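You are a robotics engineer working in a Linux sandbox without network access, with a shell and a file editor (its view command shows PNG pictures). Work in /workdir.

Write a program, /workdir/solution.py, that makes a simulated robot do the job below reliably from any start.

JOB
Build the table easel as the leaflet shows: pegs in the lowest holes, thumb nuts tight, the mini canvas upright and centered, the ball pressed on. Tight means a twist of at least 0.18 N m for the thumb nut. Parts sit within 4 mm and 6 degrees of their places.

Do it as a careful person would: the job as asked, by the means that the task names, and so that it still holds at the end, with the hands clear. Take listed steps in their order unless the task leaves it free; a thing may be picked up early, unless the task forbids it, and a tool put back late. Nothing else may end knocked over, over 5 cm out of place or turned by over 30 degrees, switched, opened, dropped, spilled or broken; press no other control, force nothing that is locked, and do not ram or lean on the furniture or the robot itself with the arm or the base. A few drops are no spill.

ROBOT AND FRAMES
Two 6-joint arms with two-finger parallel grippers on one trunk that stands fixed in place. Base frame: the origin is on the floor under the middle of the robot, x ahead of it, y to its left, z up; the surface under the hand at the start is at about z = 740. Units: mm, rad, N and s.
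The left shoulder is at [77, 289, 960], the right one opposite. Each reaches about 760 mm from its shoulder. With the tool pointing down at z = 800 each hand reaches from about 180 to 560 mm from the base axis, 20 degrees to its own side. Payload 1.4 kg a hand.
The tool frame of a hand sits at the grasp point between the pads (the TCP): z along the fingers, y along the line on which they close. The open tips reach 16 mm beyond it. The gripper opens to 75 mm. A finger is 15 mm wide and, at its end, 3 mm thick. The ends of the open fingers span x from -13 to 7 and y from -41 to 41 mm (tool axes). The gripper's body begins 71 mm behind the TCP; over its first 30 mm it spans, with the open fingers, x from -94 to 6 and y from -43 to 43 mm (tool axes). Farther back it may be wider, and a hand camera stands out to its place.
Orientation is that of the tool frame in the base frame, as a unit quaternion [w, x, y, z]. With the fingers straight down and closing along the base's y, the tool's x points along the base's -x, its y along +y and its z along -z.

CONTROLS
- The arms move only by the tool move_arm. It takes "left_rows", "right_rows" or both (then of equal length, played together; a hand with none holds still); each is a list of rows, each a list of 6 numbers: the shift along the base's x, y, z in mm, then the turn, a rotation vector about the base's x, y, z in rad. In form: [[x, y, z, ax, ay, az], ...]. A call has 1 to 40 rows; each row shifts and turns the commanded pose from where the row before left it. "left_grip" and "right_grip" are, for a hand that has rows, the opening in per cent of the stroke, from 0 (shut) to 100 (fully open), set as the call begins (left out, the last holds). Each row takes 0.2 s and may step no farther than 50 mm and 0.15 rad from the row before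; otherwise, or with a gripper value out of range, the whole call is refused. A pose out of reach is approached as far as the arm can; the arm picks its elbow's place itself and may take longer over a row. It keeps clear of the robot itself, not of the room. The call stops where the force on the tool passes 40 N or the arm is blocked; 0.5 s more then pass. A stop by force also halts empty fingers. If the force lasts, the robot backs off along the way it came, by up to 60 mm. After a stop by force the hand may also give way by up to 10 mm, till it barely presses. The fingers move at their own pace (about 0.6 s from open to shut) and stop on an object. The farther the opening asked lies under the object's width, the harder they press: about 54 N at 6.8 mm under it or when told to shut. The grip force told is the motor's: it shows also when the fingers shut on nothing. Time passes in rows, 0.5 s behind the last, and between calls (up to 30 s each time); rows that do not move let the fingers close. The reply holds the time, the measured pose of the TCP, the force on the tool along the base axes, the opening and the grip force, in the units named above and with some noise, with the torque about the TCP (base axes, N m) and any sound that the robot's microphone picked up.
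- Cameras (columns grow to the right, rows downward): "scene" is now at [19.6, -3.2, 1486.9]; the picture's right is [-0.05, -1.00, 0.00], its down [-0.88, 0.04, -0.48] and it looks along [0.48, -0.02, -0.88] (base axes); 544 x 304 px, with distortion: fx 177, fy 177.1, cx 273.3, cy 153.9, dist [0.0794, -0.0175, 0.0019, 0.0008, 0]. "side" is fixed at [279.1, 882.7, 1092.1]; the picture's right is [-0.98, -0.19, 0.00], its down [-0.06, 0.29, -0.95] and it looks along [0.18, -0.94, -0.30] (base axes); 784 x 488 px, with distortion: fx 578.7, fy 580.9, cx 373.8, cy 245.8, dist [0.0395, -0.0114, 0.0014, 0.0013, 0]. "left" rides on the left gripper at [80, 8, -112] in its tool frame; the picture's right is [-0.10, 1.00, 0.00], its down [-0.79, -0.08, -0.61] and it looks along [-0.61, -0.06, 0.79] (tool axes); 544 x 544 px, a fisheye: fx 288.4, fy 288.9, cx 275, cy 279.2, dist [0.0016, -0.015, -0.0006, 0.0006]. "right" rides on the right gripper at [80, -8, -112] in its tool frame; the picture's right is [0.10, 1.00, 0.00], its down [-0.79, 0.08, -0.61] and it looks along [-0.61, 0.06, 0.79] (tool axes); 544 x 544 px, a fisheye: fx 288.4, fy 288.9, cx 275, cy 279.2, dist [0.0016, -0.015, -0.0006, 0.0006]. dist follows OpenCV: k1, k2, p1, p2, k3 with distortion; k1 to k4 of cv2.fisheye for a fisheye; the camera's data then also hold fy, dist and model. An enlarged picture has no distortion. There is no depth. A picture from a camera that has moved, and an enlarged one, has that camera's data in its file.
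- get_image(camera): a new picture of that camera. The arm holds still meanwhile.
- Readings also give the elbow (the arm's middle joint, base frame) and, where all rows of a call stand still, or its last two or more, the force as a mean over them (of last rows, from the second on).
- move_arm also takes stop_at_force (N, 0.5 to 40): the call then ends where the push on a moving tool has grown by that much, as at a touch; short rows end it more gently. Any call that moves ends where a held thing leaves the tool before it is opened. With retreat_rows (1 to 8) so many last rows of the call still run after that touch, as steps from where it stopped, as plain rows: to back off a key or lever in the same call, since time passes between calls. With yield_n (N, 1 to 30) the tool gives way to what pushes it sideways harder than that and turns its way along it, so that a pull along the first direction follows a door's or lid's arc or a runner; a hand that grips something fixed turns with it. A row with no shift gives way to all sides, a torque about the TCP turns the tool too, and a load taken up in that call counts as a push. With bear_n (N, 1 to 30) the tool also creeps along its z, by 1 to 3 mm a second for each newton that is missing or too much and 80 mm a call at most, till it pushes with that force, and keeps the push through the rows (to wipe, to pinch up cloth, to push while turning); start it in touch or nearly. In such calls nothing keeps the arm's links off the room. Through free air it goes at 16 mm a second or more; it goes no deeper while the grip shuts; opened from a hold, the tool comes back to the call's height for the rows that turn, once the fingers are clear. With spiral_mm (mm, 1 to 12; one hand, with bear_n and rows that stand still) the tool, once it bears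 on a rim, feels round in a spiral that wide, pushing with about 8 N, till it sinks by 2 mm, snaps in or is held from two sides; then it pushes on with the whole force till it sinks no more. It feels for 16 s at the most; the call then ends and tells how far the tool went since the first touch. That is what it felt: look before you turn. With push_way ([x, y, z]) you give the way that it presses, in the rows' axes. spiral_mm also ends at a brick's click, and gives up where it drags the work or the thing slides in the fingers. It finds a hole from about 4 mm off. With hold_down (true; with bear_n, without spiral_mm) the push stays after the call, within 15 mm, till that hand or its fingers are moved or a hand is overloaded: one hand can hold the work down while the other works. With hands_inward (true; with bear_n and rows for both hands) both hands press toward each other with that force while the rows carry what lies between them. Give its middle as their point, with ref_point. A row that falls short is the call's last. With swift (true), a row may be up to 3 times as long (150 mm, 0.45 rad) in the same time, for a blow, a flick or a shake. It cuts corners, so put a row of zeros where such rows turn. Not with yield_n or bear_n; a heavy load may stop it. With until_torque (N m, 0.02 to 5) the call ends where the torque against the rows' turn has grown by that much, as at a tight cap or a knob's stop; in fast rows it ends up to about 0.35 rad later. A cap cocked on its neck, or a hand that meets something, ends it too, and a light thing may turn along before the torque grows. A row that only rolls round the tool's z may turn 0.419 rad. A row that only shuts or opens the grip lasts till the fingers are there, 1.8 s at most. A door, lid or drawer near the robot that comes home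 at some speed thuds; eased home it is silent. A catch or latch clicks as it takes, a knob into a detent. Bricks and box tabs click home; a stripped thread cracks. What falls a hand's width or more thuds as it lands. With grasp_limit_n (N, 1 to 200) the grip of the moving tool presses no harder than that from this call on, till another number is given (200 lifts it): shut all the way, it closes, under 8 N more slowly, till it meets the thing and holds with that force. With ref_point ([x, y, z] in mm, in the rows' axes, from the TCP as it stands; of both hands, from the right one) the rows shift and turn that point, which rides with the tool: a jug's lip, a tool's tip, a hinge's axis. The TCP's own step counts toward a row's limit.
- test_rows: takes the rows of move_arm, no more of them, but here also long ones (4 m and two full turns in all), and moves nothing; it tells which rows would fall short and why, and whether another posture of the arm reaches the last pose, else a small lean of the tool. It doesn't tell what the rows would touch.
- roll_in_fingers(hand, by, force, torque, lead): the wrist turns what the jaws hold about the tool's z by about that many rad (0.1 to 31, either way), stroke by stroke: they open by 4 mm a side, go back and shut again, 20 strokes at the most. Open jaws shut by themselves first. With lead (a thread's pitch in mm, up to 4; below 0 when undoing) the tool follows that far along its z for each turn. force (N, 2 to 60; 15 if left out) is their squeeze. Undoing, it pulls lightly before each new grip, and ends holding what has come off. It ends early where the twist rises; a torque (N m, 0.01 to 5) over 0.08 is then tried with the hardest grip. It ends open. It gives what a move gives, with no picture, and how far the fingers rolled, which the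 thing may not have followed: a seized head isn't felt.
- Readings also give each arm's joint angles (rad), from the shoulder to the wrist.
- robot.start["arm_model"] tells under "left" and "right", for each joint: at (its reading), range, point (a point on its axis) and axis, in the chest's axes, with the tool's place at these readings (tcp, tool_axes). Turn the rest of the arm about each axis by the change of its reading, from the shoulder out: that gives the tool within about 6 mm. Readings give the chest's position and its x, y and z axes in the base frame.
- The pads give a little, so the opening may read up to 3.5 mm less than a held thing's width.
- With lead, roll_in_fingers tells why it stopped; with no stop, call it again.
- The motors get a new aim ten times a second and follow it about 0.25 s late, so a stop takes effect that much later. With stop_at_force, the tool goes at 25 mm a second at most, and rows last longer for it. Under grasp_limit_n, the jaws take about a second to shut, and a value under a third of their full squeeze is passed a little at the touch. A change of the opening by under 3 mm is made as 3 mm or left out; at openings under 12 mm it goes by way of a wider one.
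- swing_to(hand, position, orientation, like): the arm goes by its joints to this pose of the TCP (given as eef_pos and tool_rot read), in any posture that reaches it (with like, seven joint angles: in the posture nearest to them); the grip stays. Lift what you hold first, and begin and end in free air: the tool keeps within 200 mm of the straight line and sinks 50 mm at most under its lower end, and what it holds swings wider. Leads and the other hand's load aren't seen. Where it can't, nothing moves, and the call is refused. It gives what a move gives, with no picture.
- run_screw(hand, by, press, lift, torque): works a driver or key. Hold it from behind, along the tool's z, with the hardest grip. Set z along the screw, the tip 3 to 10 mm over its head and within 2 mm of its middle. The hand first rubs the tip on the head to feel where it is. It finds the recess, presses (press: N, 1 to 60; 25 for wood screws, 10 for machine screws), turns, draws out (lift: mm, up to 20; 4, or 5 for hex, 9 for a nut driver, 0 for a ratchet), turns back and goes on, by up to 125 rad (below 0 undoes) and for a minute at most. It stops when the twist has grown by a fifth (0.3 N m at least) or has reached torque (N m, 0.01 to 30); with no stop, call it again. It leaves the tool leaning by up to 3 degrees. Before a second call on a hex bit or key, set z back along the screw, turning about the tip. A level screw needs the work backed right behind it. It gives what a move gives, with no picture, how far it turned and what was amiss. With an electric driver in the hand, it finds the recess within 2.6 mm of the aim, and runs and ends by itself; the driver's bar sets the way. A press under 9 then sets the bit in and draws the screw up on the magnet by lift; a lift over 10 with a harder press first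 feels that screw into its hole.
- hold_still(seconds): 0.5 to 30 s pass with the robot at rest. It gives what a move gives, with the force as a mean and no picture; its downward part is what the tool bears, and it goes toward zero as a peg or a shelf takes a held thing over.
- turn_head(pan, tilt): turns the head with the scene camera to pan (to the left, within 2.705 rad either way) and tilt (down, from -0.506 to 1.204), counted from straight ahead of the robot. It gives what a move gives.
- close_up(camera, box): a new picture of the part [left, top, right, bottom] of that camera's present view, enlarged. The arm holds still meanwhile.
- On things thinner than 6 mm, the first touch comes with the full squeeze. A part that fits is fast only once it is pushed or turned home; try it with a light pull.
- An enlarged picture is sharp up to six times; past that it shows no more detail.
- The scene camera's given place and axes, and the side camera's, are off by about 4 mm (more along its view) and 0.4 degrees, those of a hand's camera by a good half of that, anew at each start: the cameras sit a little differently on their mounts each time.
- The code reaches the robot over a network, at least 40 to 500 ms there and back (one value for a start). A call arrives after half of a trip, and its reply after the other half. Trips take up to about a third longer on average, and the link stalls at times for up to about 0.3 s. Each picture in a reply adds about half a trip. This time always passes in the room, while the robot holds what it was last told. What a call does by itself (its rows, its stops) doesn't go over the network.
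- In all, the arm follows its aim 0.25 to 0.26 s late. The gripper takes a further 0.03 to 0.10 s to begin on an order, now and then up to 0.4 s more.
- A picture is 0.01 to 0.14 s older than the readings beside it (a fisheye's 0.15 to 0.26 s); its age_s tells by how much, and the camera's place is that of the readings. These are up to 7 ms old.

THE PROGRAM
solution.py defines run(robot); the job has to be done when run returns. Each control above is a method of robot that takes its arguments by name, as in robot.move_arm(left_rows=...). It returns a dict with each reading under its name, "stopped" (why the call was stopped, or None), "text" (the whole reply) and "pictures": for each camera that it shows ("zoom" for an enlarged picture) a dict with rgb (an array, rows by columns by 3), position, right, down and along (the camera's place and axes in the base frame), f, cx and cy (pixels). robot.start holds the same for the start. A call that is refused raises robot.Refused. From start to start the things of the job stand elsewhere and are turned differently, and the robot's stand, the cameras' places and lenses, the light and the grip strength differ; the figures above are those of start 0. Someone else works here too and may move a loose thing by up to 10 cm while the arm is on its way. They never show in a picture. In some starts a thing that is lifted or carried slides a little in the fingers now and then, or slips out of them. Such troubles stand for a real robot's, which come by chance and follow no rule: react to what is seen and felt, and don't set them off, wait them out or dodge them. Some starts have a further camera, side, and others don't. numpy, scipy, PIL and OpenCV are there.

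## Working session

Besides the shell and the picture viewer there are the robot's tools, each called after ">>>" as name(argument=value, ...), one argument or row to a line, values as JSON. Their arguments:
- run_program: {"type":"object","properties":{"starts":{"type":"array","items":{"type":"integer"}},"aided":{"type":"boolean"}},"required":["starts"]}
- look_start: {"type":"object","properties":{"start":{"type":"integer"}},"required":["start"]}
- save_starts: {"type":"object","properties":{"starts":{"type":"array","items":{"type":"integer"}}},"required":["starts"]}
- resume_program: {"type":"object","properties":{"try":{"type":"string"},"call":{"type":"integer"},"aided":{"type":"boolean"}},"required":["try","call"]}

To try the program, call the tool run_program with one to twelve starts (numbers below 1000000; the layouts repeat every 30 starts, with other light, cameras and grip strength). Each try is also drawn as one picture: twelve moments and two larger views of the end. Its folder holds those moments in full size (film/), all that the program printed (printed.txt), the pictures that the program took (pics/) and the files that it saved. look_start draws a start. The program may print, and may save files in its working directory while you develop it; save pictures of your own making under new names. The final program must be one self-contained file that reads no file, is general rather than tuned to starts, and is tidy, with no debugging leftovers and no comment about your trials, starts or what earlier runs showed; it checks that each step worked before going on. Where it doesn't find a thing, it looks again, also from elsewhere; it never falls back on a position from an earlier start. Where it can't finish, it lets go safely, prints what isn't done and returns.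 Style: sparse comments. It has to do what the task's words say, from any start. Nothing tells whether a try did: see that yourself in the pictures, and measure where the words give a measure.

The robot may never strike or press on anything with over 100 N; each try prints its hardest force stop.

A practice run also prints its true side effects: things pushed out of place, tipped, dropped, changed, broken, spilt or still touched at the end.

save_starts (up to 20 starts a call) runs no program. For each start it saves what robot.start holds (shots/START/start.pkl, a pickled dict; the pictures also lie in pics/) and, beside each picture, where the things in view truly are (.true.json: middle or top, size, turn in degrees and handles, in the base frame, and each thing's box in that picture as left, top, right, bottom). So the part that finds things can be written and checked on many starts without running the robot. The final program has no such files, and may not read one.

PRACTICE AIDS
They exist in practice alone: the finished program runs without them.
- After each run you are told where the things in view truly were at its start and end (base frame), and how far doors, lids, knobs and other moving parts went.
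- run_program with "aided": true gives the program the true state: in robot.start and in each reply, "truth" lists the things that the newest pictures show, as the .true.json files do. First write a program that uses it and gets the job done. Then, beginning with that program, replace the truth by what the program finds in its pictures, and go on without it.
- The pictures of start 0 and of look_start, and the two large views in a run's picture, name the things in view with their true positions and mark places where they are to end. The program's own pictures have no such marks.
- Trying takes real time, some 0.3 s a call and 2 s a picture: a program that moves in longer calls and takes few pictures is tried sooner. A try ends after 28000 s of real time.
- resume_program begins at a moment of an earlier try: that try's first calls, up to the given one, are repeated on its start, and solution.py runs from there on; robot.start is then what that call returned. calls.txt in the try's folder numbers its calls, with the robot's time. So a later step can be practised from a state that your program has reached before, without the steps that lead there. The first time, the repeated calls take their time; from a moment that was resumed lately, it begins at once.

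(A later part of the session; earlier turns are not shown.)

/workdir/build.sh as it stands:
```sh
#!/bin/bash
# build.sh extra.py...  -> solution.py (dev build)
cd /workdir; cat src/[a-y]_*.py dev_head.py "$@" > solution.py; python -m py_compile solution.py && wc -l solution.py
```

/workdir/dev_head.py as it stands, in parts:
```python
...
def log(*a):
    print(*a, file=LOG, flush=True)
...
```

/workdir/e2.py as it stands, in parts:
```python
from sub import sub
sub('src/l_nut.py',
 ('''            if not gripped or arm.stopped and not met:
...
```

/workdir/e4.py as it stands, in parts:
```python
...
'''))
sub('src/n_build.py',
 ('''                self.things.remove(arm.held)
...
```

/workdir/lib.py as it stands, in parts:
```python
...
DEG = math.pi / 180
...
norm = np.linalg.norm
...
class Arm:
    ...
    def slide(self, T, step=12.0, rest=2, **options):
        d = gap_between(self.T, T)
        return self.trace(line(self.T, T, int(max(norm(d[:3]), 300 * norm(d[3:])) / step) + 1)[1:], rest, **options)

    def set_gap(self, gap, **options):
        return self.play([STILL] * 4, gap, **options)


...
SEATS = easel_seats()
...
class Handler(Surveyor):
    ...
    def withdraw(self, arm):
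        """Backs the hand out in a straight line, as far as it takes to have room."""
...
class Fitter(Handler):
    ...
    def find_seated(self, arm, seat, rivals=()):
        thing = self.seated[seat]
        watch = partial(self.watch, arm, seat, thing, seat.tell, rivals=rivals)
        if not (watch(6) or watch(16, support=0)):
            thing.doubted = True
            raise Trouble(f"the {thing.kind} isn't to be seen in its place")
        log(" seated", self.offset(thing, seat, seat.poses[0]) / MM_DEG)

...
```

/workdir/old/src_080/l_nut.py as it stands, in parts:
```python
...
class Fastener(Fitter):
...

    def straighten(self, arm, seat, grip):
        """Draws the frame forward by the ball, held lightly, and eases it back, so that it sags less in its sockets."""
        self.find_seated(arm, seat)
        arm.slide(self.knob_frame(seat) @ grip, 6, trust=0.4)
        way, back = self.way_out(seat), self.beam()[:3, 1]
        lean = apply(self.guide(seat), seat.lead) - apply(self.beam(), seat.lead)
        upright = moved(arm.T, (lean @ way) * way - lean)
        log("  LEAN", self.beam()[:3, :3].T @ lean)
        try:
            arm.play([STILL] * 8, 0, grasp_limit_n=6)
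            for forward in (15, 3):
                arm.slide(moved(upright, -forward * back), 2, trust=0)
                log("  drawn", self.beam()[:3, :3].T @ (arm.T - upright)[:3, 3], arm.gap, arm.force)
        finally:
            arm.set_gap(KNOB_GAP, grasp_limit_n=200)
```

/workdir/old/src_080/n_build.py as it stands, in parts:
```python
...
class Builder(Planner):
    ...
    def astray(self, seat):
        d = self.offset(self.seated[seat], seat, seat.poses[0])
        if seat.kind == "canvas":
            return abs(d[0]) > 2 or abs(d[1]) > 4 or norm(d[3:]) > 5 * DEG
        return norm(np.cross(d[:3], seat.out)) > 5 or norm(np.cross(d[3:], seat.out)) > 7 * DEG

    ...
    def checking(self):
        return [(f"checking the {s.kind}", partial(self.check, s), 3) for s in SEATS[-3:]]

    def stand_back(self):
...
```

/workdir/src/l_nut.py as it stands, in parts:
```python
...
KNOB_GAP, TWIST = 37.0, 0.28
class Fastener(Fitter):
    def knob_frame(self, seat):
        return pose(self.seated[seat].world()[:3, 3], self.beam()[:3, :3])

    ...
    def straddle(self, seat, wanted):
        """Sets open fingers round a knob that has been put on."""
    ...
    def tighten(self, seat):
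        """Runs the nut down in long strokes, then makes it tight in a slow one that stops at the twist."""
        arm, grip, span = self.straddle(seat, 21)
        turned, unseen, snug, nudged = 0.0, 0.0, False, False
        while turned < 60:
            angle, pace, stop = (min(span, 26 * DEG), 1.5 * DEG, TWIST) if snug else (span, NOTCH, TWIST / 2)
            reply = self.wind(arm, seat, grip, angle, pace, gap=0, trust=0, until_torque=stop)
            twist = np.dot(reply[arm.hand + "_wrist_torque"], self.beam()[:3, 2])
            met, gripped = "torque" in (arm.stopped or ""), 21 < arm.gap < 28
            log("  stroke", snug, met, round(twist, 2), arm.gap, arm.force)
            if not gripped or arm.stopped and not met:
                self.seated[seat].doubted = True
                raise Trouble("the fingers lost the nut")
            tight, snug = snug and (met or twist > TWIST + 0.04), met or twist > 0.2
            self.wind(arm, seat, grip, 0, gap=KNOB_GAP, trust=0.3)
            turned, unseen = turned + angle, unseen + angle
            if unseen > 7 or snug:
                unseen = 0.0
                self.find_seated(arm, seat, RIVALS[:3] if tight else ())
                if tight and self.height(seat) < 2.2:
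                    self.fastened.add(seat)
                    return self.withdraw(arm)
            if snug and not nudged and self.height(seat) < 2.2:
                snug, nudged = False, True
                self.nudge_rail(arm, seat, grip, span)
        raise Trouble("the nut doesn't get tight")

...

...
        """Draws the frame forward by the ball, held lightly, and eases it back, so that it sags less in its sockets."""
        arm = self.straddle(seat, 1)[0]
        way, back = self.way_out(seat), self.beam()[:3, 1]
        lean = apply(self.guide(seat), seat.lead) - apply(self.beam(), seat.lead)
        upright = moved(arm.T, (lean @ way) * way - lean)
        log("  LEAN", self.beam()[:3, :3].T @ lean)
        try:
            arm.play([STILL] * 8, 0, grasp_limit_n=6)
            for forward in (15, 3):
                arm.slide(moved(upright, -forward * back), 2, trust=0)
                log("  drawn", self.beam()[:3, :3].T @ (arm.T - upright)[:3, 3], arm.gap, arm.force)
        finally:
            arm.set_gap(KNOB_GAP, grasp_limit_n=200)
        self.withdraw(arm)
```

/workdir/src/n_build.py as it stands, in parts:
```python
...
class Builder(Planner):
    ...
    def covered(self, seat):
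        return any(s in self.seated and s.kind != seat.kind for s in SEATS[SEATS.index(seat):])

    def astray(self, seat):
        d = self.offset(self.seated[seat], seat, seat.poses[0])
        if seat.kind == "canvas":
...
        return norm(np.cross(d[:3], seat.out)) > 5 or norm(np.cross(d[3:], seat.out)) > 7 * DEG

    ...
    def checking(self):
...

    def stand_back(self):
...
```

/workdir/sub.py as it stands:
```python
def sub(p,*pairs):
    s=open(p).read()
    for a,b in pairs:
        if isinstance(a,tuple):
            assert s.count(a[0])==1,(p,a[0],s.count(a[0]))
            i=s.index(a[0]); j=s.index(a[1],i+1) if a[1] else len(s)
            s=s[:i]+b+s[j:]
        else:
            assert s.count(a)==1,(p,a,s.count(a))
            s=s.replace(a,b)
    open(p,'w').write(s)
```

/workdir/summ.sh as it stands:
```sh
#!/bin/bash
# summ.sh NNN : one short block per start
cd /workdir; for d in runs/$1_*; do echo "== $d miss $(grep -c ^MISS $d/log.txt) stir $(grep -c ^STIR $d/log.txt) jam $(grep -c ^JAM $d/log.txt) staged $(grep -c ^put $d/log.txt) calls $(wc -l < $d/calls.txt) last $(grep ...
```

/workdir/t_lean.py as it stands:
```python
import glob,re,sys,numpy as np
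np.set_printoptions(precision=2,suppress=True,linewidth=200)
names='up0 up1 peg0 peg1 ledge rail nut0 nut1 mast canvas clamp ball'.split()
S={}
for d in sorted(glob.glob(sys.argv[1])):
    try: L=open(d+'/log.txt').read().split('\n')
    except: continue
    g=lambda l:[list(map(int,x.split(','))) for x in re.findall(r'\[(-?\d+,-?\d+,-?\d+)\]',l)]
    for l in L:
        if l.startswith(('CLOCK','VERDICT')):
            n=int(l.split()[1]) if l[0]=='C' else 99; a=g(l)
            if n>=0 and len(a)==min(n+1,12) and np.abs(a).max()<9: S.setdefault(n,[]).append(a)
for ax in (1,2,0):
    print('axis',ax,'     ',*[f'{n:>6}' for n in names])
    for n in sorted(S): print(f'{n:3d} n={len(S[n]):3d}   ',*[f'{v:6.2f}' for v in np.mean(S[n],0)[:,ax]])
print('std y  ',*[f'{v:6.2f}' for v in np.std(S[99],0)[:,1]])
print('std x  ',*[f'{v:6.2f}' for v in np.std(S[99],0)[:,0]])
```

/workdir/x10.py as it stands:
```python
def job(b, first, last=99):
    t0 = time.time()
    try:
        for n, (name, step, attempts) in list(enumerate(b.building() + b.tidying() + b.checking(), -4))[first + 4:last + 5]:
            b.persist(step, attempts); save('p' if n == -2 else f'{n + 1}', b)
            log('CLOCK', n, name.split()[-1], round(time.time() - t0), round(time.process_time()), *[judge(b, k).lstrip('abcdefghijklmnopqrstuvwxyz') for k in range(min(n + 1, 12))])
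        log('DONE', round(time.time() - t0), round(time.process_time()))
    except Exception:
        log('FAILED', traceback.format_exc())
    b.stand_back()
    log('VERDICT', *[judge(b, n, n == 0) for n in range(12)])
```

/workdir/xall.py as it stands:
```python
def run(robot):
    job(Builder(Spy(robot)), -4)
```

```bash
cd /workdir; python - <<'E'
from sub import sub
sub('src/l_nut.py',
('''                self.fastened.add(seat)
                self.straighten(arm, seat, grip)
                return self.withdraw(arm)
''','''                self.fastened.add(seat)
                return self.withdraw(arm)
'''),
('''    def straighten(self, arm, seat, grip):
        """Draws the frame forward by the ball, held lightly, and eases it back, so that it sags less in its sockets."""
        self.find_seated(arm, seat)
        arm.slide(self.knob_frame(seat) @ grip, 6, trust=0.4)
''','''    def straighten(self, seat):
        """Draws the frame forward by the ball, held lightly, and eases it back, so that it sags less in its sockets."""
        arm = self.straddle(seat, 1)[0]
'''),
('''            arm.set_gap(KNOB_GAP, grasp_limit_n=200)
''','''            arm.set_gap(KNOB_GAP, grasp_limit_n=200)
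        self.withdraw(arm)
'''))
sub('src/n_build.py',
('''            return abs(d[0]) > 2 or abs(d[1]) > 4 or norm(d[3:]) > 5 * DEG
''','''            return abs(d[0]) > (2.5 if self.covered(seat) else 2) or abs(d[1]) > 4 or norm(d[3:]) > 5 * DEG
'''),
('''        return [(f"checking the {s.kind}", partial(self.check, s), 3) for s in SEATS[-3:]]
''','''        checks = [(f"checking the {s.kind}", partial(self.check, s), 3) for s in SEATS[-3:]]
        return checks[:-1] + [("straightening the frame", partial(self.straighten, SEATS[-1]), 3)] + checks[-1:]
'''))
E
cat src/l_nut.py | sed -n 45,140p; ./build.sh x10.py xall.py; cp -r src old/src_088
```

```text
    def wind(self, arm, seat, grip, angle, pace=NOTCH, **options):
        """Swings the hand round the stud to that angle from the start of its stroke."""
        W = self.knob_frame(seat) @ shift(z=-1)
        now = 1.5 - wrap(yaw_of(inv(W) @ arm.T @ inv(grip)) + 1.5)
        angles = np.linspace(now, angle, int(abs(angle - now) / pace) + 2)[1:]
        return arm.trace([W @ turn(EZ, -a) @ grip for a in angles], 1, 3, **options)

    def nudge_rail(self, arm, seat, grip, span):
        """Slackens the nut and pushes the rail forward on its stud with one finger, lest the mast lean back."""
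        across = max(np.arange(0, span + 0.01, NOTCH), key=lambda a: abs((turn(EZ, -a) @ grip)[1, 1]))
        low = shift(z=-11) @ turn(EZ, -across) @ grip
        gap = 44 + 40 * abs(low[0, 1])
        fingers = apply(low, finger_shape(gap, end=1).cloud(3))
        free = np.abs(fingers[fingers[:, 2] < 1, 1]).min() - 14.5
        log("  NUDGE", across / DEG, gap, free)
        if free > 3:
            self.wind(arm, seat, grip, min(span, 75 * DEG))
            self.wind(arm, seat, grip, 0, gap=0, trust=0)
            self.wind(arm, seat, grip, across, gap=gap, trust=0.3)
            for forward, up in ((0, 0), (free + 6, 0), (0, 0), (0, 11)):
                arm.slide(self.knob_frame(seat) @ shift(0, -forward, up) @ low, 3, trust=0)
                log("  nudged", apply(inv(self.knob_frame(seat) @ shift(*low[:3, 3])), arm.T[:3, 3]), arm.force)
            self.wind(arm, seat, grip, 0, gap=KNOB_GAP)

    def tighten(self, seat):
        """Runs the nut down in long strokes, then makes it tight in a slow one that stops at the twist."""
        arm, grip, span = self.straddle(seat, 21)
        turned, unseen, snug, nudged = 0.0, 0.0, False, False
        while turned < 60:
            angle, pace, stop = (min(span, 26 * DEG), 1.5 * DEG, TWIST) if snug else (span, NOTCH, TWIST / 2)
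            reply = self.wind(arm, seat, grip, angle, pace, gap=0, trust=0, until_torque=stop)
            twist = np.dot(reply[arm.hand + "_wrist_torque"], self.beam()[:3, 2])
            met, gripped = "torque" in (arm.stopped or ""), 21 < arm.gap < 28
            log("  stroke", snug, met, round(twist, 2), arm.gap, arm.force)
            if not gripped or arm.stopped and not met:
                self.seated[seat].doubted = True
                raise Trouble("the fingers lost the nut")
            tight, snug = snug and (met or twist > TWIST + 0.04), met or twist > 0.2
            self.wind(arm, seat, grip, 0, gap=KNOB_GAP, trust=0.3)
            turned, unseen = turned + angle, unseen + angle
            if unseen > 7 or snug:
                unseen = 0.0
                self.find_seated(arm, seat, RIVALS[:3] if tight else ())
                if tight and self.height(seat) < 2.2:
                    self.fastened.add(seat)
                    return self.withdraw(arm)
            if snug and not nudged and self.height(seat) < 2.2:
                snug, nudged = False, True
                self.nudge_rail(arm, seat, grip, span)
        raise Trouble("the nut doesn't get tight")

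    def press(self, seat):
        """Pushes the ball till it snaps on, keeping the hand on the mast's line as the arm bends."""
        arm, grip, _ = self.straddle(seat, 1)
        for most in (18, 26, 33):
            arm.set_gap(0)
            T, way, depth, snapped = arm.T, self.way_out(seat), 0, False
            while 21 < arm.gap < 28 and depth < 50 and not (snapped or arm.stopped or arm.force @ way > most):
                depth += 2
                snapped = "snap" in arm.trace([moved(T, -way * depth)], trust=0.8, pushing=way)["text"]
                log("  press", depth, arm.force, snapped)
            if not arm.stopped:
                arm.trace(line(moved(T, -way * depth), moved(T, -way), 5), trust=0)
            arm.set_gap(KNOB_GAP)
            if snapped:
                self.fastened.add(seat)
                return self.withdraw(arm)
            self.find_seated(arm, seat)
            arm.slide(T, 3, trust=1)
        self.seated[seat].doubted = True
        raise Trouble("the ball doesn't snap on")

    def straighten(self, seat):
        """Draws the frame forward by the ball, held lightly, and eases it back, so that it sags less in its sockets."""
        arm = self.straddle(seat, 1)[0]
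        way, back = self.way_out(seat), self.beam()[:3, 1]
        lean = apply(self.guide(seat), seat.lead) - apply(self.beam(), seat.lead)
        upright = moved(arm.T, (lean @ way) * way - lean)
        log("  LEAN", self.beam()[:3, :3].T @ lean)
        try:
            arm.play([STILL] * 8, 0, grasp_limit_n=6)
            for forward in (15, 3):
                arm.slide(moved(upright, -forward * back), 2, trust=0)
                log("  drawn", self.beam()[:3, :3].T @ (arm.T - upright)[:3, 3], arm.gap, arm.force)
        finally:
            arm.set_gap(KNOB_GAP, grasp_limit_n=200)
        self.withdraw(arm)
3204 solution.py
```

>>> run_program(
  starts=[336,337,338,339,340,341,342,343,344,345],
  aided=true,
)

```text
start 336: the program ran to its end; ended at 2028 s after 862 calls; force stops 0; side effects: none; picture: runs/088_start336/film.png
truly, at the start (base frame, mm): easel base middle [547.0, 183.0, 764.0], turned 2.0 degrees; easel upright middle [468.0, 400.0, 748.0], turned 5.0 degrees; ledge peg middle [367.0, 24.0, 747.0], turned 24.0 degrees; easel upright middle [515.0, 436.0, 748.0], turned 0.0 degrees; ledge peg middle [493.0, -357.0, 747.0], turned -157.0 degrees; canvas ledge middle [523.0, 4.0, 750.0], turned -1.0 degrees; cross rail middle [538.0, -120.0, 748.0], turned -6.0 degrees; easel mast middle [397.0, 387.0, 746.0], turned -3.0 degrees; mini canvas middle [614.0, 456.0, 821.0], turned -71.0 degrees; canvas clamp middle [665.0, -205.0, 753.0], turned -130.0 degrees; thumb nut middle [589.0, -60.0, 747.0], turned 115.0 degrees; thumb nut middle [684.0, -13.0, 747.0], turned -173.0 degrees; mast ball middle [358.0, -62.0, 751.0], turned 40.0 degrees; wine charm box middle [430.0, -640.0, 753.0], turned -82.0 degrees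; peg holder middle [410.0, -200.0, 755.0], turned -90.0 degrees; varnish jar middle [430.0, -740.0, 760.0], turned -90.0 degrees
truly, at the end (base frame, mm): easel base middle [490.0, 95.0, 764.0], turned 44.0 degrees; easel upright middle [451.0, 42.0, 848.0], turned 43.0 degrees; ledge peg middle [459.0, 34.0, 803.0], turned 66.0 degrees; easel upright middle [545.0, 132.0, 848.0], turned 43.0 degrees; ledge peg middle [553.0, 123.0, 803.0], turned 49.0 degrees; canvas ledge middle [511.0, 73.0, 821.0], turned 44.0 degrees; cross rail middle [490.0, 96.0, 916.0], turned 44.0 degrees; easel mast middle [493.0, 93.0, 887.0], turned 44.0 degrees; mini canvas middle [508.0, 76.0, 898.0], turned 44.0 degrees; canvas clamp middle [490.0, 96.0, 976.0], turned 43.0 degrees; thumb nut middle [441.0, 53.0, 931.0], turned 135.0 degrees; thumb nut middle [535.0, 142.0, 931.0], turned -144.0 degrees; mast ball middle [476.0, 110.0, 1015.0], turned 29.0 degrees; wine charm box middle [430.0, -640.0, 753.0], turned -82.0 degrees; varnish jar middle [430.0, -740.0, 760.0], turned -90.0 degrees; peg holder middle [410.0, -200.0, 755.0], turned -90.0 degrees

start 337: the program ran to its end; ended at 1789 s after 832 calls; force stops 0; side effects: none; picture: runs/088_start337/film.png
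truly, at the start (base frame, mm): easel base middle [488.0, 183.0, 764.0], turned -138.0 degrees; easel upright middle [347.0, 456.0, 748.0], turned 3.0 degrees; ledge peg middle [422.0, -200.0, 747.0], turned 87.0 degrees; easel upright middle [411.0, 448.0, 748.0], turned -5.0 degrees; ledge peg middle [445.0, -118.0, 747.0], turned -41.0 degrees; canvas ledge middle [289.0, 128.0, 750.0], turned 85.0 degrees; cross rail middle [357.0, -28.0, 748.0], turned -7.0 degrees; easel mast middle [292.0, 498.0, 746.0], turned 4.0 degrees; mini canvas middle [510.0, 468.0, 821.0], turned -108.0 degrees; canvas clamp middle [522.0, -37.0, 753.0], turned -139.0 degrees; thumb nut middle [267.0, -126.0, 747.0], turned 54.0 degrees; thumb nut middle [618.0, -75.0, 747.0], turned -154.0 degrees; mast ball middle [612.0, -5.0, 751.0], turned -87.0 degrees; peg holder middle [310.0, -200.0, 755.0], turned -90.0 degrees; wine charm box middle [330.0, -640.0, 753.0], turned -82.0 degrees; canvas holder middle [510.0, 468.0, 755.0], turned -108.0 degrees
truly, at the end (base frame, mm): easel base middle [343.0, 105.0, 764.0], turned 179.0 degrees; easel upright middle [408.0, 116.0, 848.0], turned -2.0 degrees; ledge peg middle [409.0, 128.0, 803.0], turned 172.0 degrees; easel upright middle [279.0, 117.0, 848.0], turned -2.0 degrees; ledge peg middle [279.0, 129.0, 803.0], turned -6.0 degrees; canvas ledge middle [344.0, 135.0, 821.0], turned 180.0 degrees; cross rail middle [343.0, 105.0, 916.0], turned 0.0 degrees; easel mast middle [343.0, 109.0, 887.0], turned 0.0 degrees; mini canvas middle [344.0, 132.0, 898.0], turned 179.0 degrees; canvas clamp middle [343.0, 107.0, 976.0], turned 179.0 degrees; thumb nut middle [408.0, 101.0, 931.0], turned 141.0 degrees; thumb nut middle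 [279.0, 102.0, 931.0], turned -109.0 degrees; mast ball middle [343.0, 86.0, 1015.0], turned -108.0 degrees; wine charm box middle [330.0, -640.0, 753.0], turned -82.0 degrees; canvas holder middle [510.0, 467.0, 755.0], turned -108.0 degrees; varnish jar middle [330.0, -740.0, 760.0], turned -90.0 degrees

start 338: the program ran to its end; ended at 1776 s after 853 calls; force stops 0; side effects: none; picture: runs/088_start338/film.png
truly, at the start (base frame, mm): easel base middle [336.0, 140.0, 764.0], turned -171.0 degrees; easel upright middle [283.0, 445.0, 748.0], turned -1.0 degrees; ledge peg middle [188.0, 57.0, 747.0], turned 15.0 degrees; easel upright middle [360.0, 410.0, 748.0], turned -24.0 degrees; ledge peg middle [397.0, -271.0, 747.0], turned -88.0 degrees; canvas ledge middle [347.0, -32.0, 750.0], turned 173.0 degrees; cross rail middle [285.0, -159.0, 748.0], turned -6.0 degrees; easel mast middle [236.0, 415.0, 746.0], turned -4.0 degrees; mini canvas middle [582.0, 366.0, 821.0], turned -84.0 degrees; canvas clamp middle [517.0, -300.0, 753.0], turned 179.0 degrees; thumb nut middle [581.0, -156.0, 747.0], turned 120.0 degrees; thumb nut middle [315.0, -395.0, 747.0], turned 10.0 degrees; mast ball middle [516.0, 10.0, 751.0], turned 67.0 degrees; peg holder middle [260.0, -250.0, 755.0], turned -90.0 degrees; canvas holder middle [583.0, 366.0, 755.0], turned -84.0 degrees; leaflet middle [735.0, -76.0, 873.0], turned -94.0 degrees
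truly, at the end (base frame, mm): easel base middle [328.0, 17.0, 764.0], turned 165.0 degrees; easel upright middle [268.0, 44.0, 848.0], turned -16.0 degrees; ledge peg middle [397.0, 22.0, 803.0], turned 159.0 degrees; easel upright middle [394.0, 11.0, 848.0], turned -17.0 degrees; ledge peg middle [272.0, 56.0, 803.0], turned 162.0 degrees; canvas ledge middle [336.0, 46.0, 821.0], turned 165.0 degrees; cross rail middle [328.0, 16.0, 916.0], turned -15.0 degrees; easel mast middle [329.0, 20.0, 887.0], turned -15.0 degrees; mini canvas middle [335.0, 43.0, 898.0], turned 165.0 degrees; canvas clamp middle [329.0, 17.0, 976.0], turned 165.0 degrees; thumb nut middle [264.0, 30.0, 931.0], turned 82.0 degrees; thumb nut middle [390.0, -3.0, 931.0], turned -22.0 degrees; mast ball middle [324.0, -2.0, 1015.0], turned 14.0 degrees; wine charm box middle [280.0, -690.0, 753.0], turned -82.0 degrees; peg holder middle [260.0, -250.0, 755.0], turned -90.0 degrees; brush box middle [390.0, -730.0, 751.0], turned -92.0 degrees

start 339: the program ran to its end; ended at 2053 s after 837 calls; force stops 0; side effects: none; picture: runs/088_start339/film.png
truly, at the start (base frame, mm): easel base middle [402.0, 237.0, 764.0], turned -124.0 degrees; easel upright middle [498.0, 482.0, 748.0], turned -1.0 degrees; ledge peg middle [312.0, -65.0, 747.0], turned 113.0 degrees; easel upright middle [407.0, 483.0, 748.0], turned 9.0 degrees; ledge peg middle [618.0, -172.0, 747.0], turned -94.0 degrees; canvas ledge middle [430.0, 24.0, 750.0], turned -167.0 degrees; cross rail middle [435.0, -72.0, 748.0], turned 178.0 degrees; easel mast middle [329.0, 561.0, 746.0], turned 1.0 degrees; mini canvas middle [678.0, 510.0, 821.0], turned -118.0 degrees; canvas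 clamp middle [363.0, -250.0, 753.0], turned -109.0 degrees; thumb nut middle [630.0, 191.0, 747.0], turned -11.0 degrees; thumb nut middle [650.0, -69.0, 747.0], turned -12.0 degrees; mast ball middle [645.0, 244.0, 751.0], turned 34.0 degrees; wine charm box middle [380.0, -590.0, 753.0], turned -82.0 degrees; peg holder middle [360.0, -150.0, 755.0], turned -90.0 degrees; varnish jar middle [380.0, -690.0, 760.0], turned -90.0 degrees
truly, at the end (base frame, mm): easel base middle [391.0, 121.0, 764.0], turned -179.0 degrees; easel upright middle [326.0, 131.0, 848.0], turned 0.0 degrees; ledge peg middle [456.0, 144.0, 803.0], turned 173.0 degrees; easel upright middle [456.0, 133.0, 848.0], turned -1.0 degrees; ledge peg middle [326.0, 144.0, 803.0], turned 158.0 degrees; canvas ledge middle [391.0, 151.0, 821.0], turned -179.0 degrees; cross rail middle [391.0, 120.0, 916.0], turned -179.0 degrees; easel mast middle [391.0, 124.0, 887.0], turned 1.0 degrees; mini canvas middle [391.0, 148.0, 898.0], turned -180.0 degrees; canvas clamp middle [392.0, 122.0, 976.0], turned -179.0 degrees; thumb nut middle [327.0, 116.0, 931.0], turned 7.0 degrees; thumb nut middle [456.0, 118.0, 931.0], turned -52.0 degrees; mast ball middle [392.0, 102.0, 1015.0], turned 0.0 degrees; wine charm box middle [380.0, -590.0, 753.0], turned -82.0 degrees; varnish jar middle [380.0, -690.0, 760.0], turned -90.0 degrees; brush box middle [490.0, -630.0, 751.0], turned -92.0 degrees

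start 340: the program ran to its end; ended at 1753 s after 758 calls; force stops 0; side effects: none; picture: runs/088_start340/film.png
truly, at the start (base frame, mm): easel base middle [433.0, 93.0, 764.0], turned 96.0 degrees; easel upright middle [342.0, 312.0, 748.0], turned -6.0 degrees; ledge peg middle [339.0, -432.0, 747.0], turned 65.0 degrees; easel upright middle [430.0, 380.0, 748.0], turned -10.0 degrees; ledge peg middle [605.0, -144.0, 747.0], turned 116.0 degrees; canvas ledge middle [435.0, -95.0, 750.0], turned -175.0 degrees; cross rail middle [415.0, -196.0, 748.0], turned 20.0 degrees; easel mast middle [270.0, 386.0, 746.0], turned 4.0 degrees; mini canvas middle [537.0, 400.0, 821.0], turned -73.0 degrees; canvas clamp middle [590.0, -251.0, 753.0], turned -103.0 degrees; thumb nut middle [257.0, 41.0, 747.0], turned 44.0 degrees; thumb nut middle [437.0, -277.0, 747.0], turned 96.0 degrees; mast ball middle [276.0, -135.0, 751.0], turned -45.0 degrees; peg holder middle [310.0, -300.0, 755.0], turned -90.0 degrees; wine charm box middle [330.0, -740.0, 753.0], turned -82.0 degrees; canvas holder middle [538.0, 400.0, 755.0], turned -73.0 degrees
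truly, at the end (base frame, mm): easel base middle [340.0, 46.0, 764.0], turned 179.0 degrees; easel upright middle [405.0, 55.0, 848.0], turned -3.0 degrees; ledge peg middle [406.0, 68.0, 803.0], turned 173.0 degrees; easel upright middle [275.0, 58.0, 848.0], turned -3.0 degrees; ledge peg middle [276.0, 70.0, 803.0], turned 174.0 degrees; canvas ledge middle [341.0, 76.0, 821.0], turned 179.0 degrees; cross rail middle [340.0, 45.0, 916.0], turned -1.0 degrees; easel mast middle [340.0, 49.0, 887.0], turned -1.0 degrees; mini canvas middle [340.0, 72.0, 898.0], turned 179.0 degrees; canvas clamp middle [340.0, 46.0, 976.0], turned 179.0 degrees; thumb nut middle [275.0, 43.0, 931.0], turned 118.0 degrees; thumb nut middle [405.0, 40.0, 931.0], turned 88.0 degrees; mast ball middle [339.0, 26.0, 1015.0], turned -71.0 degrees; peg holder middle [310.0, -300.0, 755.0], turned -90.0 degrees; wine charm box middle [330.0, -740.0, 753.0], turned -82.0 degrees; canvas holder middle [533.0, 400.0, 755.0], turned -72.0 degrees

start 341: the program ran to its end; ended at 1663 s after 776 calls; force stops 0; side effects: none; picture: runs/088_start341/film.png
truly, at the start (base frame, mm): easel base middle [438.0, 226.0, 764.0], turned 170.0 degrees; easel upright middle [313.0, 470.0, 748.0], turned 5.0 degrees; ledge peg middle [394.0, -135.0, 747.0], turned -50.0 degrees; easel upright middle [434.0, 480.0, 748.0], turned 1.0 degrees; ledge peg middle [294.0, -24.0, 747.0], turned 115.0 degrees; canvas ledge middle [500.0, -259.0, 750.0], turned 97.0 degrees; cross rail middle [411.0, -17.0, 748.0], turned -122.0 degrees; easel mast middle [231.0, 456.0, 746.0], turned -5.0 degrees; mini canvas middle [508.0, 489.0, 821.0], turned -91.0 degrees; canvas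 clamp middle [370.0, -265.0, 753.0], turned -46.0 degrees; thumb nut middle [510.0, 75.0, 747.0], turned -35.0 degrees; thumb nut middle [528.0, 1.0, 747.0], turned -12.0 degrees; mast ball middle [260.0, -276.0, 751.0], turned -13.0 degrees; peg holder middle [260.0, -200.0, 755.0], turned -90.0 degrees; canvas holder middle [509.0, 489.0, 755.0], turned -91.0 degrees; leaflet middle [709.0, -1.0, 873.0], turned -97.0 degrees
truly, at the end (base frame, mm): easel base middle [329.0, 48.0, 764.0], turned 165.0 degrees; easel upright middle [394.0, 42.0, 848.0], turned -15.0 degrees; ledge peg middle [272.0, 86.0, 803.0], turned 163.0 degrees; easel upright middle [268.0, 75.0, 848.0], turned -16.0 degrees; ledge peg middle [397.0, 54.0, 803.0], turned 160.0 degrees; canvas ledge middle [336.0, 77.0, 821.0], turned 165.0 degrees; cross rail middle [328.0, 47.0, 916.0], turned 165.0 degrees; easel mast middle [329.0, 51.0, 887.0], turned -15.0 degrees; mini canvas middle [336.0, 73.0, 898.0], turned 165.0 degrees; canvas clamp middle [327.0, 48.0, 976.0], turned 165.0 degrees; thumb nut middle [390.0, 28.0, 930.0], turned 0.0 degrees; thumb nut middle [265.0, 60.0, 930.0], turned 20.0 degrees; mast ball middle [323.0, 28.0, 1015.0], turned -82.0 degrees; wine charm box middle [280.0, -640.0, 753.0], turned -82.0 degrees; brush box middle [390.0, -680.0, 751.0], turned -92.0 degrees; canvas holder middle [509.0, 489.0, 755.0], turned -91.0 degrees

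start 342: the program ran to its end; ended at 1912 s after 799 calls; force stops 0; side effects: none; picture: runs/088_start342/film.png
truly, at the start (base frame, mm): easel base middle [377.0, 220.0, 764.0], turned 46.0 degrees; easel upright middle [402.0, 545.0, 748.0], turned 0.0 degrees; ledge peg middle [547.0, -42.0, 747.0], turned -144.0 degrees; easel upright middle [335.0, 497.0, 748.0], turned -10.0 degrees; ledge peg middle [556.0, 23.0, 747.0], turned 123.0 degrees; canvas ledge middle [332.0, 21.0, 750.0], turned -8.0 degrees; cross rail middle [363.0, -66.0, 748.0], turned 3.0 degrees; easel mast middle [244.0, 558.0, 746.0], turned 5.0 degrees; mini canvas middle [591.0, 535.0, 821.0], turned -82.0 degrees; canvas clamp middle [427.0, -247.0, 753.0], turned -10.0 degrees; thumb nut middle [404.0, -172.0, 747.0], turned 134.0 degrees; thumb nut middle [276.0, -236.0, 747.0], turned 165.0 degrees; mast ball middle [564.0, 209.0, 751.0], turned 98.0 degrees; wine charm box middle [280.0, -590.0, 753.0], turned -82.0 degrees; peg holder middle [260.0, -150.0, 755.0], turned -90.0 degrees; brush box middle [390.0, -630.0, 751.0], turned -92.0 degrees
truly, at the end (base frame, mm): easel base middle [351.0, 25.0, 764.0], turned 164.0 degrees; easel upright middle [417.0, 18.0, 848.0], turned -17.0 degrees; ledge peg middle [420.0, 29.0, 803.0], turned 160.0 degrees; easel upright middle [292.0, 53.0, 848.0], turned -17.0 degrees; ledge peg middle [295.0, 64.0, 803.0], turned 160.0 degrees; canvas ledge middle [360.0, 54.0, 821.0], turned 165.0 degrees; cross rail middle [351.0, 24.0, 916.0], turned -16.0 degrees; easel mast middle [352.0, 28.0, 887.0], turned -16.0 degrees; mini canvas middle [359.0, 50.0, 898.0], turned 164.0 degrees; canvas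 clamp middle [352.0, 24.0, 976.0], turned 165.0 degrees; thumb nut middle [413.0, 4.0, 931.0], turned 156.0 degrees; thumb nut middle [288.0, 38.0, 931.0], turned -136.0 degrees; mast ball middle [347.0, 5.0, 1015.0], turned 32.0 degrees; wine charm box middle [280.0, -590.0, 753.0], turned -82.0 degrees; brush box middle [390.0, -630.0, 751.0], turned -92.0 degrees; varnish jar middle [280.0, -690.0, 760.0], turned -90.0 degrees

start 343: the program ran to its end; ended at 1972 s after 898 calls; force stops 0; side effects: none; picture: runs/088_start343/film.png
truly, at the start (base frame, mm): easel base middle [476.0, 112.0, 764.0], turned -170.0 degrees; easel upright middle [533.0, 412.0, 748.0], turned 17.0 degrees; ledge peg middle [685.0, -170.0, 747.0], turned -130.0 degrees; easel upright middle [467.0, 340.0, 748.0], turned -4.0 degrees; ledge peg middle [508.0, -366.0, 747.0], turned 38.0 degrees; canvas ledge middle [401.0, -102.0, 750.0], turned 170.0 degrees; cross rail middle [415.0, -211.0, 748.0], turned -4.0 degrees; easel mast middle [320.0, 405.0, 746.0], turned -1.0 degrees; mini canvas middle [709.0, 358.0, 821.0], turned -102.0 degrees; canvas clamp middle [464.0, -453.0, 753.0], turned 108.0 degrees; thumb nut middle [707.0, -331.0, 747.0], turned -30.0 degrees; thumb nut middle [587.0, -151.0, 747.0], turned -22.0 degrees; mast ball middle [460.0, -290.0, 751.0], turned -18.0 degrees; peg holder middle [360.0, -300.0, 755.0], turned -90.0 degrees
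truly, at the end (base frame, mm): easel base middle [402.0, -50.0, 764.0], turned 161.0 degrees; easel upright middle [467.0, -61.0, 848.0], turned -21.0 degrees; ledge peg middle [348.0, -8.0, 803.0], turned 154.0 degrees; easel upright middle [344.0, -19.0, 848.0], turned -21.0 degrees; ledge peg middle [472.0, -49.0, 803.0], turned 155.0 degrees; canvas ledge middle [412.0, -22.0, 821.0], turned 161.0 degrees; cross rail middle [401.0, -51.0, 916.0], turned -19.0 degrees; easel mast middle [403.0, -47.0, 887.0], turned -19.0 degrees; mini canvas middle [411.0, -25.0, 898.0], turned 161.0 degrees; canvas clamp middle [402.0, -50.0, 976.0], turned 161.0 degrees; thumb nut middle [339.0, -33.0, 931.0], turned -77.0 degrees; thumb nut middle [462.0, -75.0, 931.0], turned -41.0 degrees; mast ball middle [396.0, -69.0, 1015.0], turned -17.0 degrees; peg holder middle [360.0, -300.0, 755.0], turned -90.0 degrees; wine charm box middle [380.0, -740.0, 753.0], turned -82.0 degrees

start 344: the program ran to its end; ended at 1793 s after 769 calls; force stops 0; side effects: none; picture: runs/088_start344/film.png
truly, at the start (base frame, mm): easel base middle [485.0, 133.0, 764.0], turned -7.0 degrees; easel upright middle [360.0, 394.0, 748.0], turned -13.0 degrees; ledge peg middle [353.0, -443.0, 747.0], turned 66.0 degrees; easel upright middle [413.0, 347.0, 748.0], turned 1.0 degrees; ledge peg middle [377.0, -371.0, 747.0], turned -136.0 degrees; canvas ledge middle [496.0, -55.0, 750.0], turned -176.0 degrees; cross rail middle [337.0, -167.0, 748.0], turned -21.0 degrees; easel mast middle [282.0, 288.0, 746.0], turned 9.0 degrees; mini canvas middle [550.0, 408.0, 821.0], turned -115.0 degrees; canvas clamp middle [478.0, -299.0, 753.0], turned 30.0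 degrees; thumb nut middle [554.0, -356.0, 747.0], turned 65.0 degrees; thumb nut middle [387.0, -301.0, 747.0], turned 143.0 degrees; mast ball middle [517.0, -177.0, 751.0], turned -44.0 degrees; peg holder middle [310.0, -300.0, 755.0], turned -90.0 degrees
truly, at the end (base frame, mm): easel base middle [361.0, -5.0, 764.0], turned 164.0 degrees; easel upright middle [301.0, 23.0, 848.0], turned -17.0 degrees; ledge peg middle [429.0, -1.0, 803.0], turned 162.0 degrees; easel upright middle [426.0, -12.0, 848.0], turned -17.0 degrees; ledge peg middle [305.0, 35.0, 803.0], turned 158.0 degrees; canvas ledge middle [369.0, 24.0, 821.0], turned 165.0 degrees; cross rail middle [360.0, -6.0, 916.0], turned -15.0 degrees; easel mast middle [362.0, -2.0, 887.0], turned -15.0 degrees; mini canvas middle [369.0, 20.0, 898.0], turned 164.0 degrees; canvas clamp middle [361.0, -6.0, 976.0], turned 164.0 degrees; thumb nut middle [297.0, 9.0, 931.0], turned -138.0 degrees; thumb nut middle [422.0, -26.0, 931.0], turned 57.0 degrees; mast ball middle [355.0, -25.0, 1015.0], turned -41.0 degrees; peg holder middle [310.0, -300.0, 755.0], turned -90.0 degrees; wine charm box middle [330.0, -740.0, 753.0], turned -82.0 degrees; canvas holder middle [551.0, 408.0, 755.0], turned -115.0 degrees

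start 345: the program ran to its end; ended at 1774 s after 813 calls; force stops 0; side effects: none; picture: runs/088_start345/film.png
truly, at the start (base frame, mm): easel base middle [370.0, 235.0, 764.0], turned -169.0 degrees; easel upright middle [373.0, 481.0, 748.0], turned -4.0 degrees; ledge peg middle [528.0, 34.0, 747.0], turned 144.0 degrees; easel upright middle [454.0, 517.0, 748.0], turned 14.0 degrees; ledge peg middle [544.0, -110.0, 747.0], turned -32.0 degrees; canvas ledge middle [379.0, 33.0, 750.0], turned 11.0 degrees; cross rail middle [559.0, -227.0, 748.0], turned -113.0 degrees; easel mast middle [285.0, 540.0, 746.0], turned -13.0 degrees; mini canvas middle [577.0, 428.0, 821.0], turned -109.0 degrees; canvas clamp middle [582.0, 138.0, 753.0], turned 82.0 degrees; thumb nut middle [359.0, -72.0, 747.0], turned -97.0 degrees; thumb nut middle [242.0, -177.0, 747.0], turned 7.0 degrees; mast ball middle [325.0, -234.0, 751.0], turned 103.0 degrees; peg holder middle [310.0, -150.0, 755.0], turned -90.0 degrees; canvas holder middle [577.0, 428.0, 755.0], turned -109.0 degrees
truly, at the end (base frame, mm): easel base middle [359.0, 50.0, 764.0], turned 164.0 degrees; easel upright middle [300.0, 79.0, 848.0], turned -18.0 degrees; ledge peg middle [304.0, 91.0, 803.0], turned 160.0 degrees; easel upright middle [425.0, 43.0, 848.0], turned -18.0 degrees; ledge peg middle [429.0, 55.0, 803.0], turned 158.0 degrees; canvas ledge middle [368.0, 79.0, 821.0], turned 164.0 degrees; cross rail middle [359.0, 50.0, 916.0], turned 164.0 degrees; easel mast middle [360.0, 54.0, 887.0], turned -16.0 degrees; mini canvas middle [367.0, 76.0, 898.0], turned 164.0 degrees; canvas clamp middle [359.0, 51.0, 976.0], turned 164.0 degrees; thumb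 nut middle [296.0, 65.0, 931.0], turned -113.0 degrees; thumb nut middle [421.0, 29.0, 931.0], turned -102.0 degrees; mast ball middle [354.0, 32.0, 1015.0], turned 124.0 degrees; wine charm box middle [330.0, -590.0, 753.0], turned -82.0 degrees; varnish jar middle [330.0, -690.0, 760.0], turned -90.0 degrees; brush box middle [440.0, -630.0, 751.0], turned -92.0 degrees
```

```bash
cd /workdir; ./summ.sh 088 5; python t_lean.py 'runs/088_start*' | head -20; grep -h NUDGE runs/088*/log.txt
```

```text
== runs/088_start336 miss 0 stir 1 jam 7 staged 6 calls 862 last 16 ball 1463 174
154:TROUBLE the base isn't where it was 
806:DONE 1463 174
VERDICT upright[0,1,0] upright[0,0,0] peg[0,-1,0] peg[0,-2,0] ledge[0,0,-1] rail[1,0,1] nut[1,1,1] nut[0,-1,1] mast[1,1,0] canvas[0,3,-1] clamp[1,3,-1] ball[0,3,-1]
== runs/088_start337 miss 0 stir 2 jam 3 staged 3 calls 832 last 16 ball 1344 167
147:   # 82 move_arm stopped in row 5 (left hand): the held thing left the tool; the commanded pose is now the
148:TROUBLE the left arm was stopped: stopped in row 5 (left hand): the held thing left the tool; the commande
284:TROUBLE the peg isn't where it was 
600:TROUBLE the mast lies the other way round 
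816:DONE 1344 167
VERDICT upright[0,-1,0] upright[-1,1,0] peg[-1,-2,-1] peg[-1,-1,0] ledge[0,0,-1] rail[0,0,1] nut[0,0,1] nut[-1,1,1] mast[0,1,0] canvas[-1,2,-1] clamp[0,0,-2] ball[0,1,-1]
== runs/088_start338 miss 3 stir 2 jam 1 staged 4 calls 853 last 16 ball 1397 169
177:TROUBLE the upright isn't where it was 
826:DONE 1397 169
VERDICT upright[0,0,0] upright[0,1,0] peg[0,-1,0] peg[-1,-1,0] ledge[0,0,-1] rail[0,1,1] nut[0,0,1] nut[0,1,1] mast[0,2,0] canvas[0,2,-1] clamp[-1,2,-2] ball[-1,1,-1]
== runs/088_start339 miss 0 stir 3 jam 6 staged 4 calls 837 last 16 ball 1476 159
620:TROUBLE the canvas isn't where it was 
801:DONE 1476 159
VERDICT upright[0,1,0] upright[0,0,0] peg[0,0,0] peg[0,-2,-1] ledge[-1,0,-1] rail[0,1,1] nut[0,1,1] nut[-1,1,1] mast[0,2,0] canvas[0,2,-1] clamp[-1,1,-2] ball[-1,1,-1]
== runs/088_start340 miss 0 stir 1 jam 0 staged 3 calls 758 last 16 ball 1321 146
731:DONE 1321 146
VERDICT upright[0,1,0] upright[0,1,0] peg[-1,-1,0] peg[-1,-1,0] ledge[0,0,-1] rail[0,1,1] nut[0,2,1] nut[0,1,1] mast[0,2,0] canvas[0,3,-1] clamp[0,2,-1] ball[1,2,-1]
== runs/088_start341 miss 0 stir 0 jam 0 staged 4 calls 776 last 16 ball 1303 152
719:DONE 1303 152
VERDICT upright[1,1,0] upright[1,1,0] peg[1,-2,0] peg[0,0,0] ledge[1,0,-1] rail[1,1,1] nut[1,1,0] nut[0,2,0] mast[1,2,0] canvas[0,3,-1] clamp[2,3,-1] ball[1,3,-1]
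== runs/088_start342 miss 1 stir 1 jam 4 staged 4 calls 799 last 16 ball 1417 148
751:DONE 1417 148
VERDICT upright[0,0,0] upright[-1,1,0] peg[0,-1,0] peg[0,0,0] ledge[-1,0,-1] rail[0,1,1] nut[0,0,1] nut[-1,2,1] mast[0,2,0] canvas[-1,3,-1] clamp[-1,3,-1] ball[-2,2,-1]
== runs/088_start343 miss 3 stir 4 jam 6 staged 3 calls 898 last 16 ball 1509 161
820:DONE 1509 161
VERDICT upright[0,1,0] upright[0,1,0] peg[-1,-2,0] peg[0,0,0] ledge[0,0,-1] rail[1,1,1] nut[0,1,1] nut[0,1,1] mast[0,1,0] canvas[0,2,-1] clamp[0,2,-1] ball[-1,2,-1]
== runs/088_start344 miss 0 stir 1 jam 3 staged 3 calls 769 last 16 ball 1364 156
740:DONE 1364 156
VERDICT upright[1,0,0] upright[0,1,0] peg[1,-1,0] peg[0,-1,0] ledge[0,0,-1] rail[1,1,1] nut[1,0,1] nut[0,1,1] mast[0,2,0] canvas[-1,3,-1] clamp[0,3,-1] ball[0,3,-1]
== runs/088_start345 miss 0 stir 2 jam 0 staged 5 calls 813 last 16 ball 1376 172
626:TROUBLE the clamp isn't where it was 
782:DONE 1376 172
VERDICT upright[0,0,0] upright[0,0,0] peg[-1,-2,-1] peg[-1,-2,-1] ledge[-1,0,-1] rail[0,0,1] nut[0,0,1] nut[0,0,1] mast[0,1,0] canvas[-1,2,-2] clamp[0,1,-2] ball[0,1,-1]
axis 1          up0    up1   peg0   peg1  ledge   rail   nut0   nut1   mast canvas  clamp   ball
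  0 n= 10      1.10
  1 n= 10      1.40   2.00
  2 n= 10      2.10   2.00  -0.10
  3 n= 10      2.40   2.20   0.10   0.00
  4 n= 10      0.10   0.60  -1.00  -0.80   0.10
  5 n= 10      1.00   1.10  -0.70  -0.40   0.50   1.80
  6 n= 10      0.80   0.50  -0.90  -1.40   0.40   1.20   0.90
  7 n= 10      0.20   0.70  -1.40  -1.00   0.00   0.70   0.60   1.00
  8 n= 10      0.40   0.80  -1.30  -0.90   0.10   1.10   0.70   1.00   1.60
  9 n= 10      0.40   0.90  -1.20  -0.90   0.00   0.90   0.80   1.30   1.60   2.30
 10 n= 10      0.30   0.60  -1.30  -1.00  -0.10   0.80   0.40   0.80   1.40   2.20   1.70
 11 n= 10      0.30   0.60  -1.30  -1.00   0.00   0.70   0.40   0.80   1.30   2.30   1.90   2.40
 12 n= 10      0.30   0.60  -1.40  -1.00  -0.10   0.70   0.40   0.80   1.20   2.30   2.00   2.20
 13 n= 10      0.50   0.80  -1.30  -1.00   0.00   0.90   0.60   1.10   1.40   2.60   2.20   2.20
 14 n= 10      0.50   0.80  -1.30  -1.00   0.00   0.90   0.60   1.10   1.40   2.60   2.20   2.20
 15 n= 10      0.50   0.80  -1.30  -1.00   0.00   0.90   0.60   1.10   1.40   2.60   2.20   2.20
 16 n= 10      0.40   0.70  -1.30  -1.00   0.00   0.70   0.60   0.90   1.60   2.50   2.00   1.90
 99 n= 10      0.40   0.70  -1.30  -1.00   0.00   0.70   0.60   0.90   1.60   2.50   2.00   1.90
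axis 2          up0    up1   peg0   peg1  ledge   rail   nut0   nut1   mast canvas  clamp   ball
  NUDGE 0.0 49.22104768880206 9.035341363165475
  NUDGE 0.0 44.0 7.799999999999997
  NUDGE 37.49999999999999 44.00000000000002 7.800000000000004
  NUDGE 119.99999999999999 44.000000000000014 7.800000000000004
  NUDGE 105.0 44.000000000000014 7.800000000000004
  NUDGE 142.5 44.00000000000002 7.800000000000004
  NUDGE 37.49999999999999 44.000000000000014 7.800000000000011
  NUDGE 119.99999999999999 44.000000000000014 7.800000000000004
  NUDGE 119.99999999999999 44.000000000000014 7.800000000000011
  NUDGE 112.49999999999999 44.000000000000014 7.800000000000004
  NUDGE 119.99999999999999 44.000000000000014 7.800000000000004
  NUDGE 135.0 44.00000000000001 7.800000000000004
  NUDGE 112.49999999999999 44.000000000000014 7.800000000000004
  NUDGE 135.0 44.00000000000001 7.800000000000004
  NUDGE 112.49999999999999 44.000000000000014 7.800000000000004
  NUDGE 127.49999999999999 44.000000000000014 7.800000000000004
  NUDGE 105.0 44.000000000000014 7.800000000000004
  NUDGE 142.5 44.00000000000002 7.800000000000004
  NUDGE 127.49999999999999 44.000000000000014 7.800000000000004
  NUDGE 142.5 44.00000000000002 7.800000000000004
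```

```bash
cd /workdir; python - <<'E'
import glob,re,numpy as np,collections
C={}
for d in sorted(glob.glob('runs/0[678]*_start*')):
    try: L=open(d+'/log.txt').read().split('\n')
    except: continue
    g=lambda l:[list(map(int,x.split(','))) for x in re.findall(r'\[(-?\d+,-?\d+,-?\d+)\]',l)]
    for l in L:
        if l.startswith(('CLOCK','VERDICT')):
            n=int(l.split()[1]) if l[0]=='C' else 99; a=g(l)
            if n in (3,4,5,7,99) and len(a)==min(n+1,12) and np.abs(a).max()<9:
                for k in (2,3): C.setdefault(n,collections.Counter())[a[k][1]]+=1
for n in C: print(n,sorted(C[n].items()))
E
for d in runs/088_start33[6-9]; do sed -n '/^CLOCK 1 /,/^CLOCK 3 /p' $d/log.txt | grep -e '^ sight' -e '^ seated' -e JAM | tail -7 | cut -c1-120; echo; done
```

```text
3 [(-2, 2), (-1, 82), (0, 119), (1, 11)]
4 [(-8, 1), (-2, 55), (-1, 139), (0, 17)]
5 [(-2, 17), (-1, 126), (0, 67)]
7 [(-3, 6), (-2, 70), (-1, 113), (0, 21)]
99 [(-4, 2), (-3, 12), (-2, 82), (-1, 91), (0, 19)]
 seated [-0.07 -0.03 -0.08  0.55 -0.01 -0.05]
 sight [ -0.98 -41.97   0.91   0.24  -0.09  -0.83] at 24.8 [-4.85 -2.24 -0.34]
 sight [ -1.42 -29.52  -2.77  -0.23  -0.16   0.06] at 24.8 [ 4.   1.7 -0.7]
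 sight [  0.55 -27.99   0.31  -0.44  -0.49  -0.14] at 24.8 [ 9.1  4.9 -2. ]
 sight [ -0.3  -21.04  -0.29   0.06  -0.03  -0.25] at 24.8 [ 5.3  2.1 -0.2]
 sight [-0.32 -0.49  0.09  0.57  0.62  1.01] at 10 [4.4 2.3 0.1]
 seated [ 0.52 -1.26  0.07  1.68 -0.   -0.73]

 sight [-0.3  -1.05 -0.43  0.47 -0.83 -0.61] at 10 [ 0.7  3.1 -0.6]
 seated [-0.45 -1.03  0.14  1.65 -0.03  0.72]
 sight [ -0.6  -44.05  -0.69   2.8    0.2    0.53] at 24.8 [-1.39  0.09  0.76]
 sight [ -0.01 -28.7   -0.3   -0.96   0.41  -0.5 ] at 24.8 [0.2 0.  0.7]
 sight [  0.34 -20.54   0.18  -0.22  -0.05  -0.1 ] at 24.8 [-0.9 -0.7  0.2]
 sight [-0.22 -0.12  0.46  0.14 -0.17  0.01] at 10 [-1.9  2.5  1.3]
 seated [ 0.19 -0.45  0.05  1.74  0.01 -0.31]

 seated [ 0.17 -1.27  0.49  1.66  0.02 -1.68]
 sight [ -0.82 -42.29   0.04   0.25   0.27   0.57] at 24.8 [-0.19 -0.26  0.3 ]
 sight [ -0.55 -29.3   -0.95   0.33   0.3   -0.66] at 24.8 [ 1.1  7.8 -1.1]
 sight [ -0.83 -27.52   0.52  -0.2   -0.26  -0.67] at 24.8 [ 1.1  3.3 -1.2]
 sight [ -0.17 -21.03   1.67  -0.25  -0.75  -0.2 ] at 24.8 [ 0.8  2.9 -0.3]
 sight [-0.61 -1.21 -1.49 -0.52  0.24 -0.23] at 10 [0.1 3.9 0.7]
 seated [-0.14 -1.31 -0.13  1.25 -0.03  0.07]

 sight [-1.53 -1.65 -0.88  0.18 -0.41 -0.56] at 10 [ 0.9  6.1 -1.1]
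JAM
 sight [-1.62 -1.68 -0.55 -0.14  0.23 -0.7 ] at 10 [0.17 0.65 1.36]
JAM
 sight [-2.   -1.5  -1.12  0.39  2.12 -1.02] at 10 [ 0.54  2.48 -0.14]
JAM
 seated [-0.2  -4.15  0.04  2.46 -0.    0.41]
```

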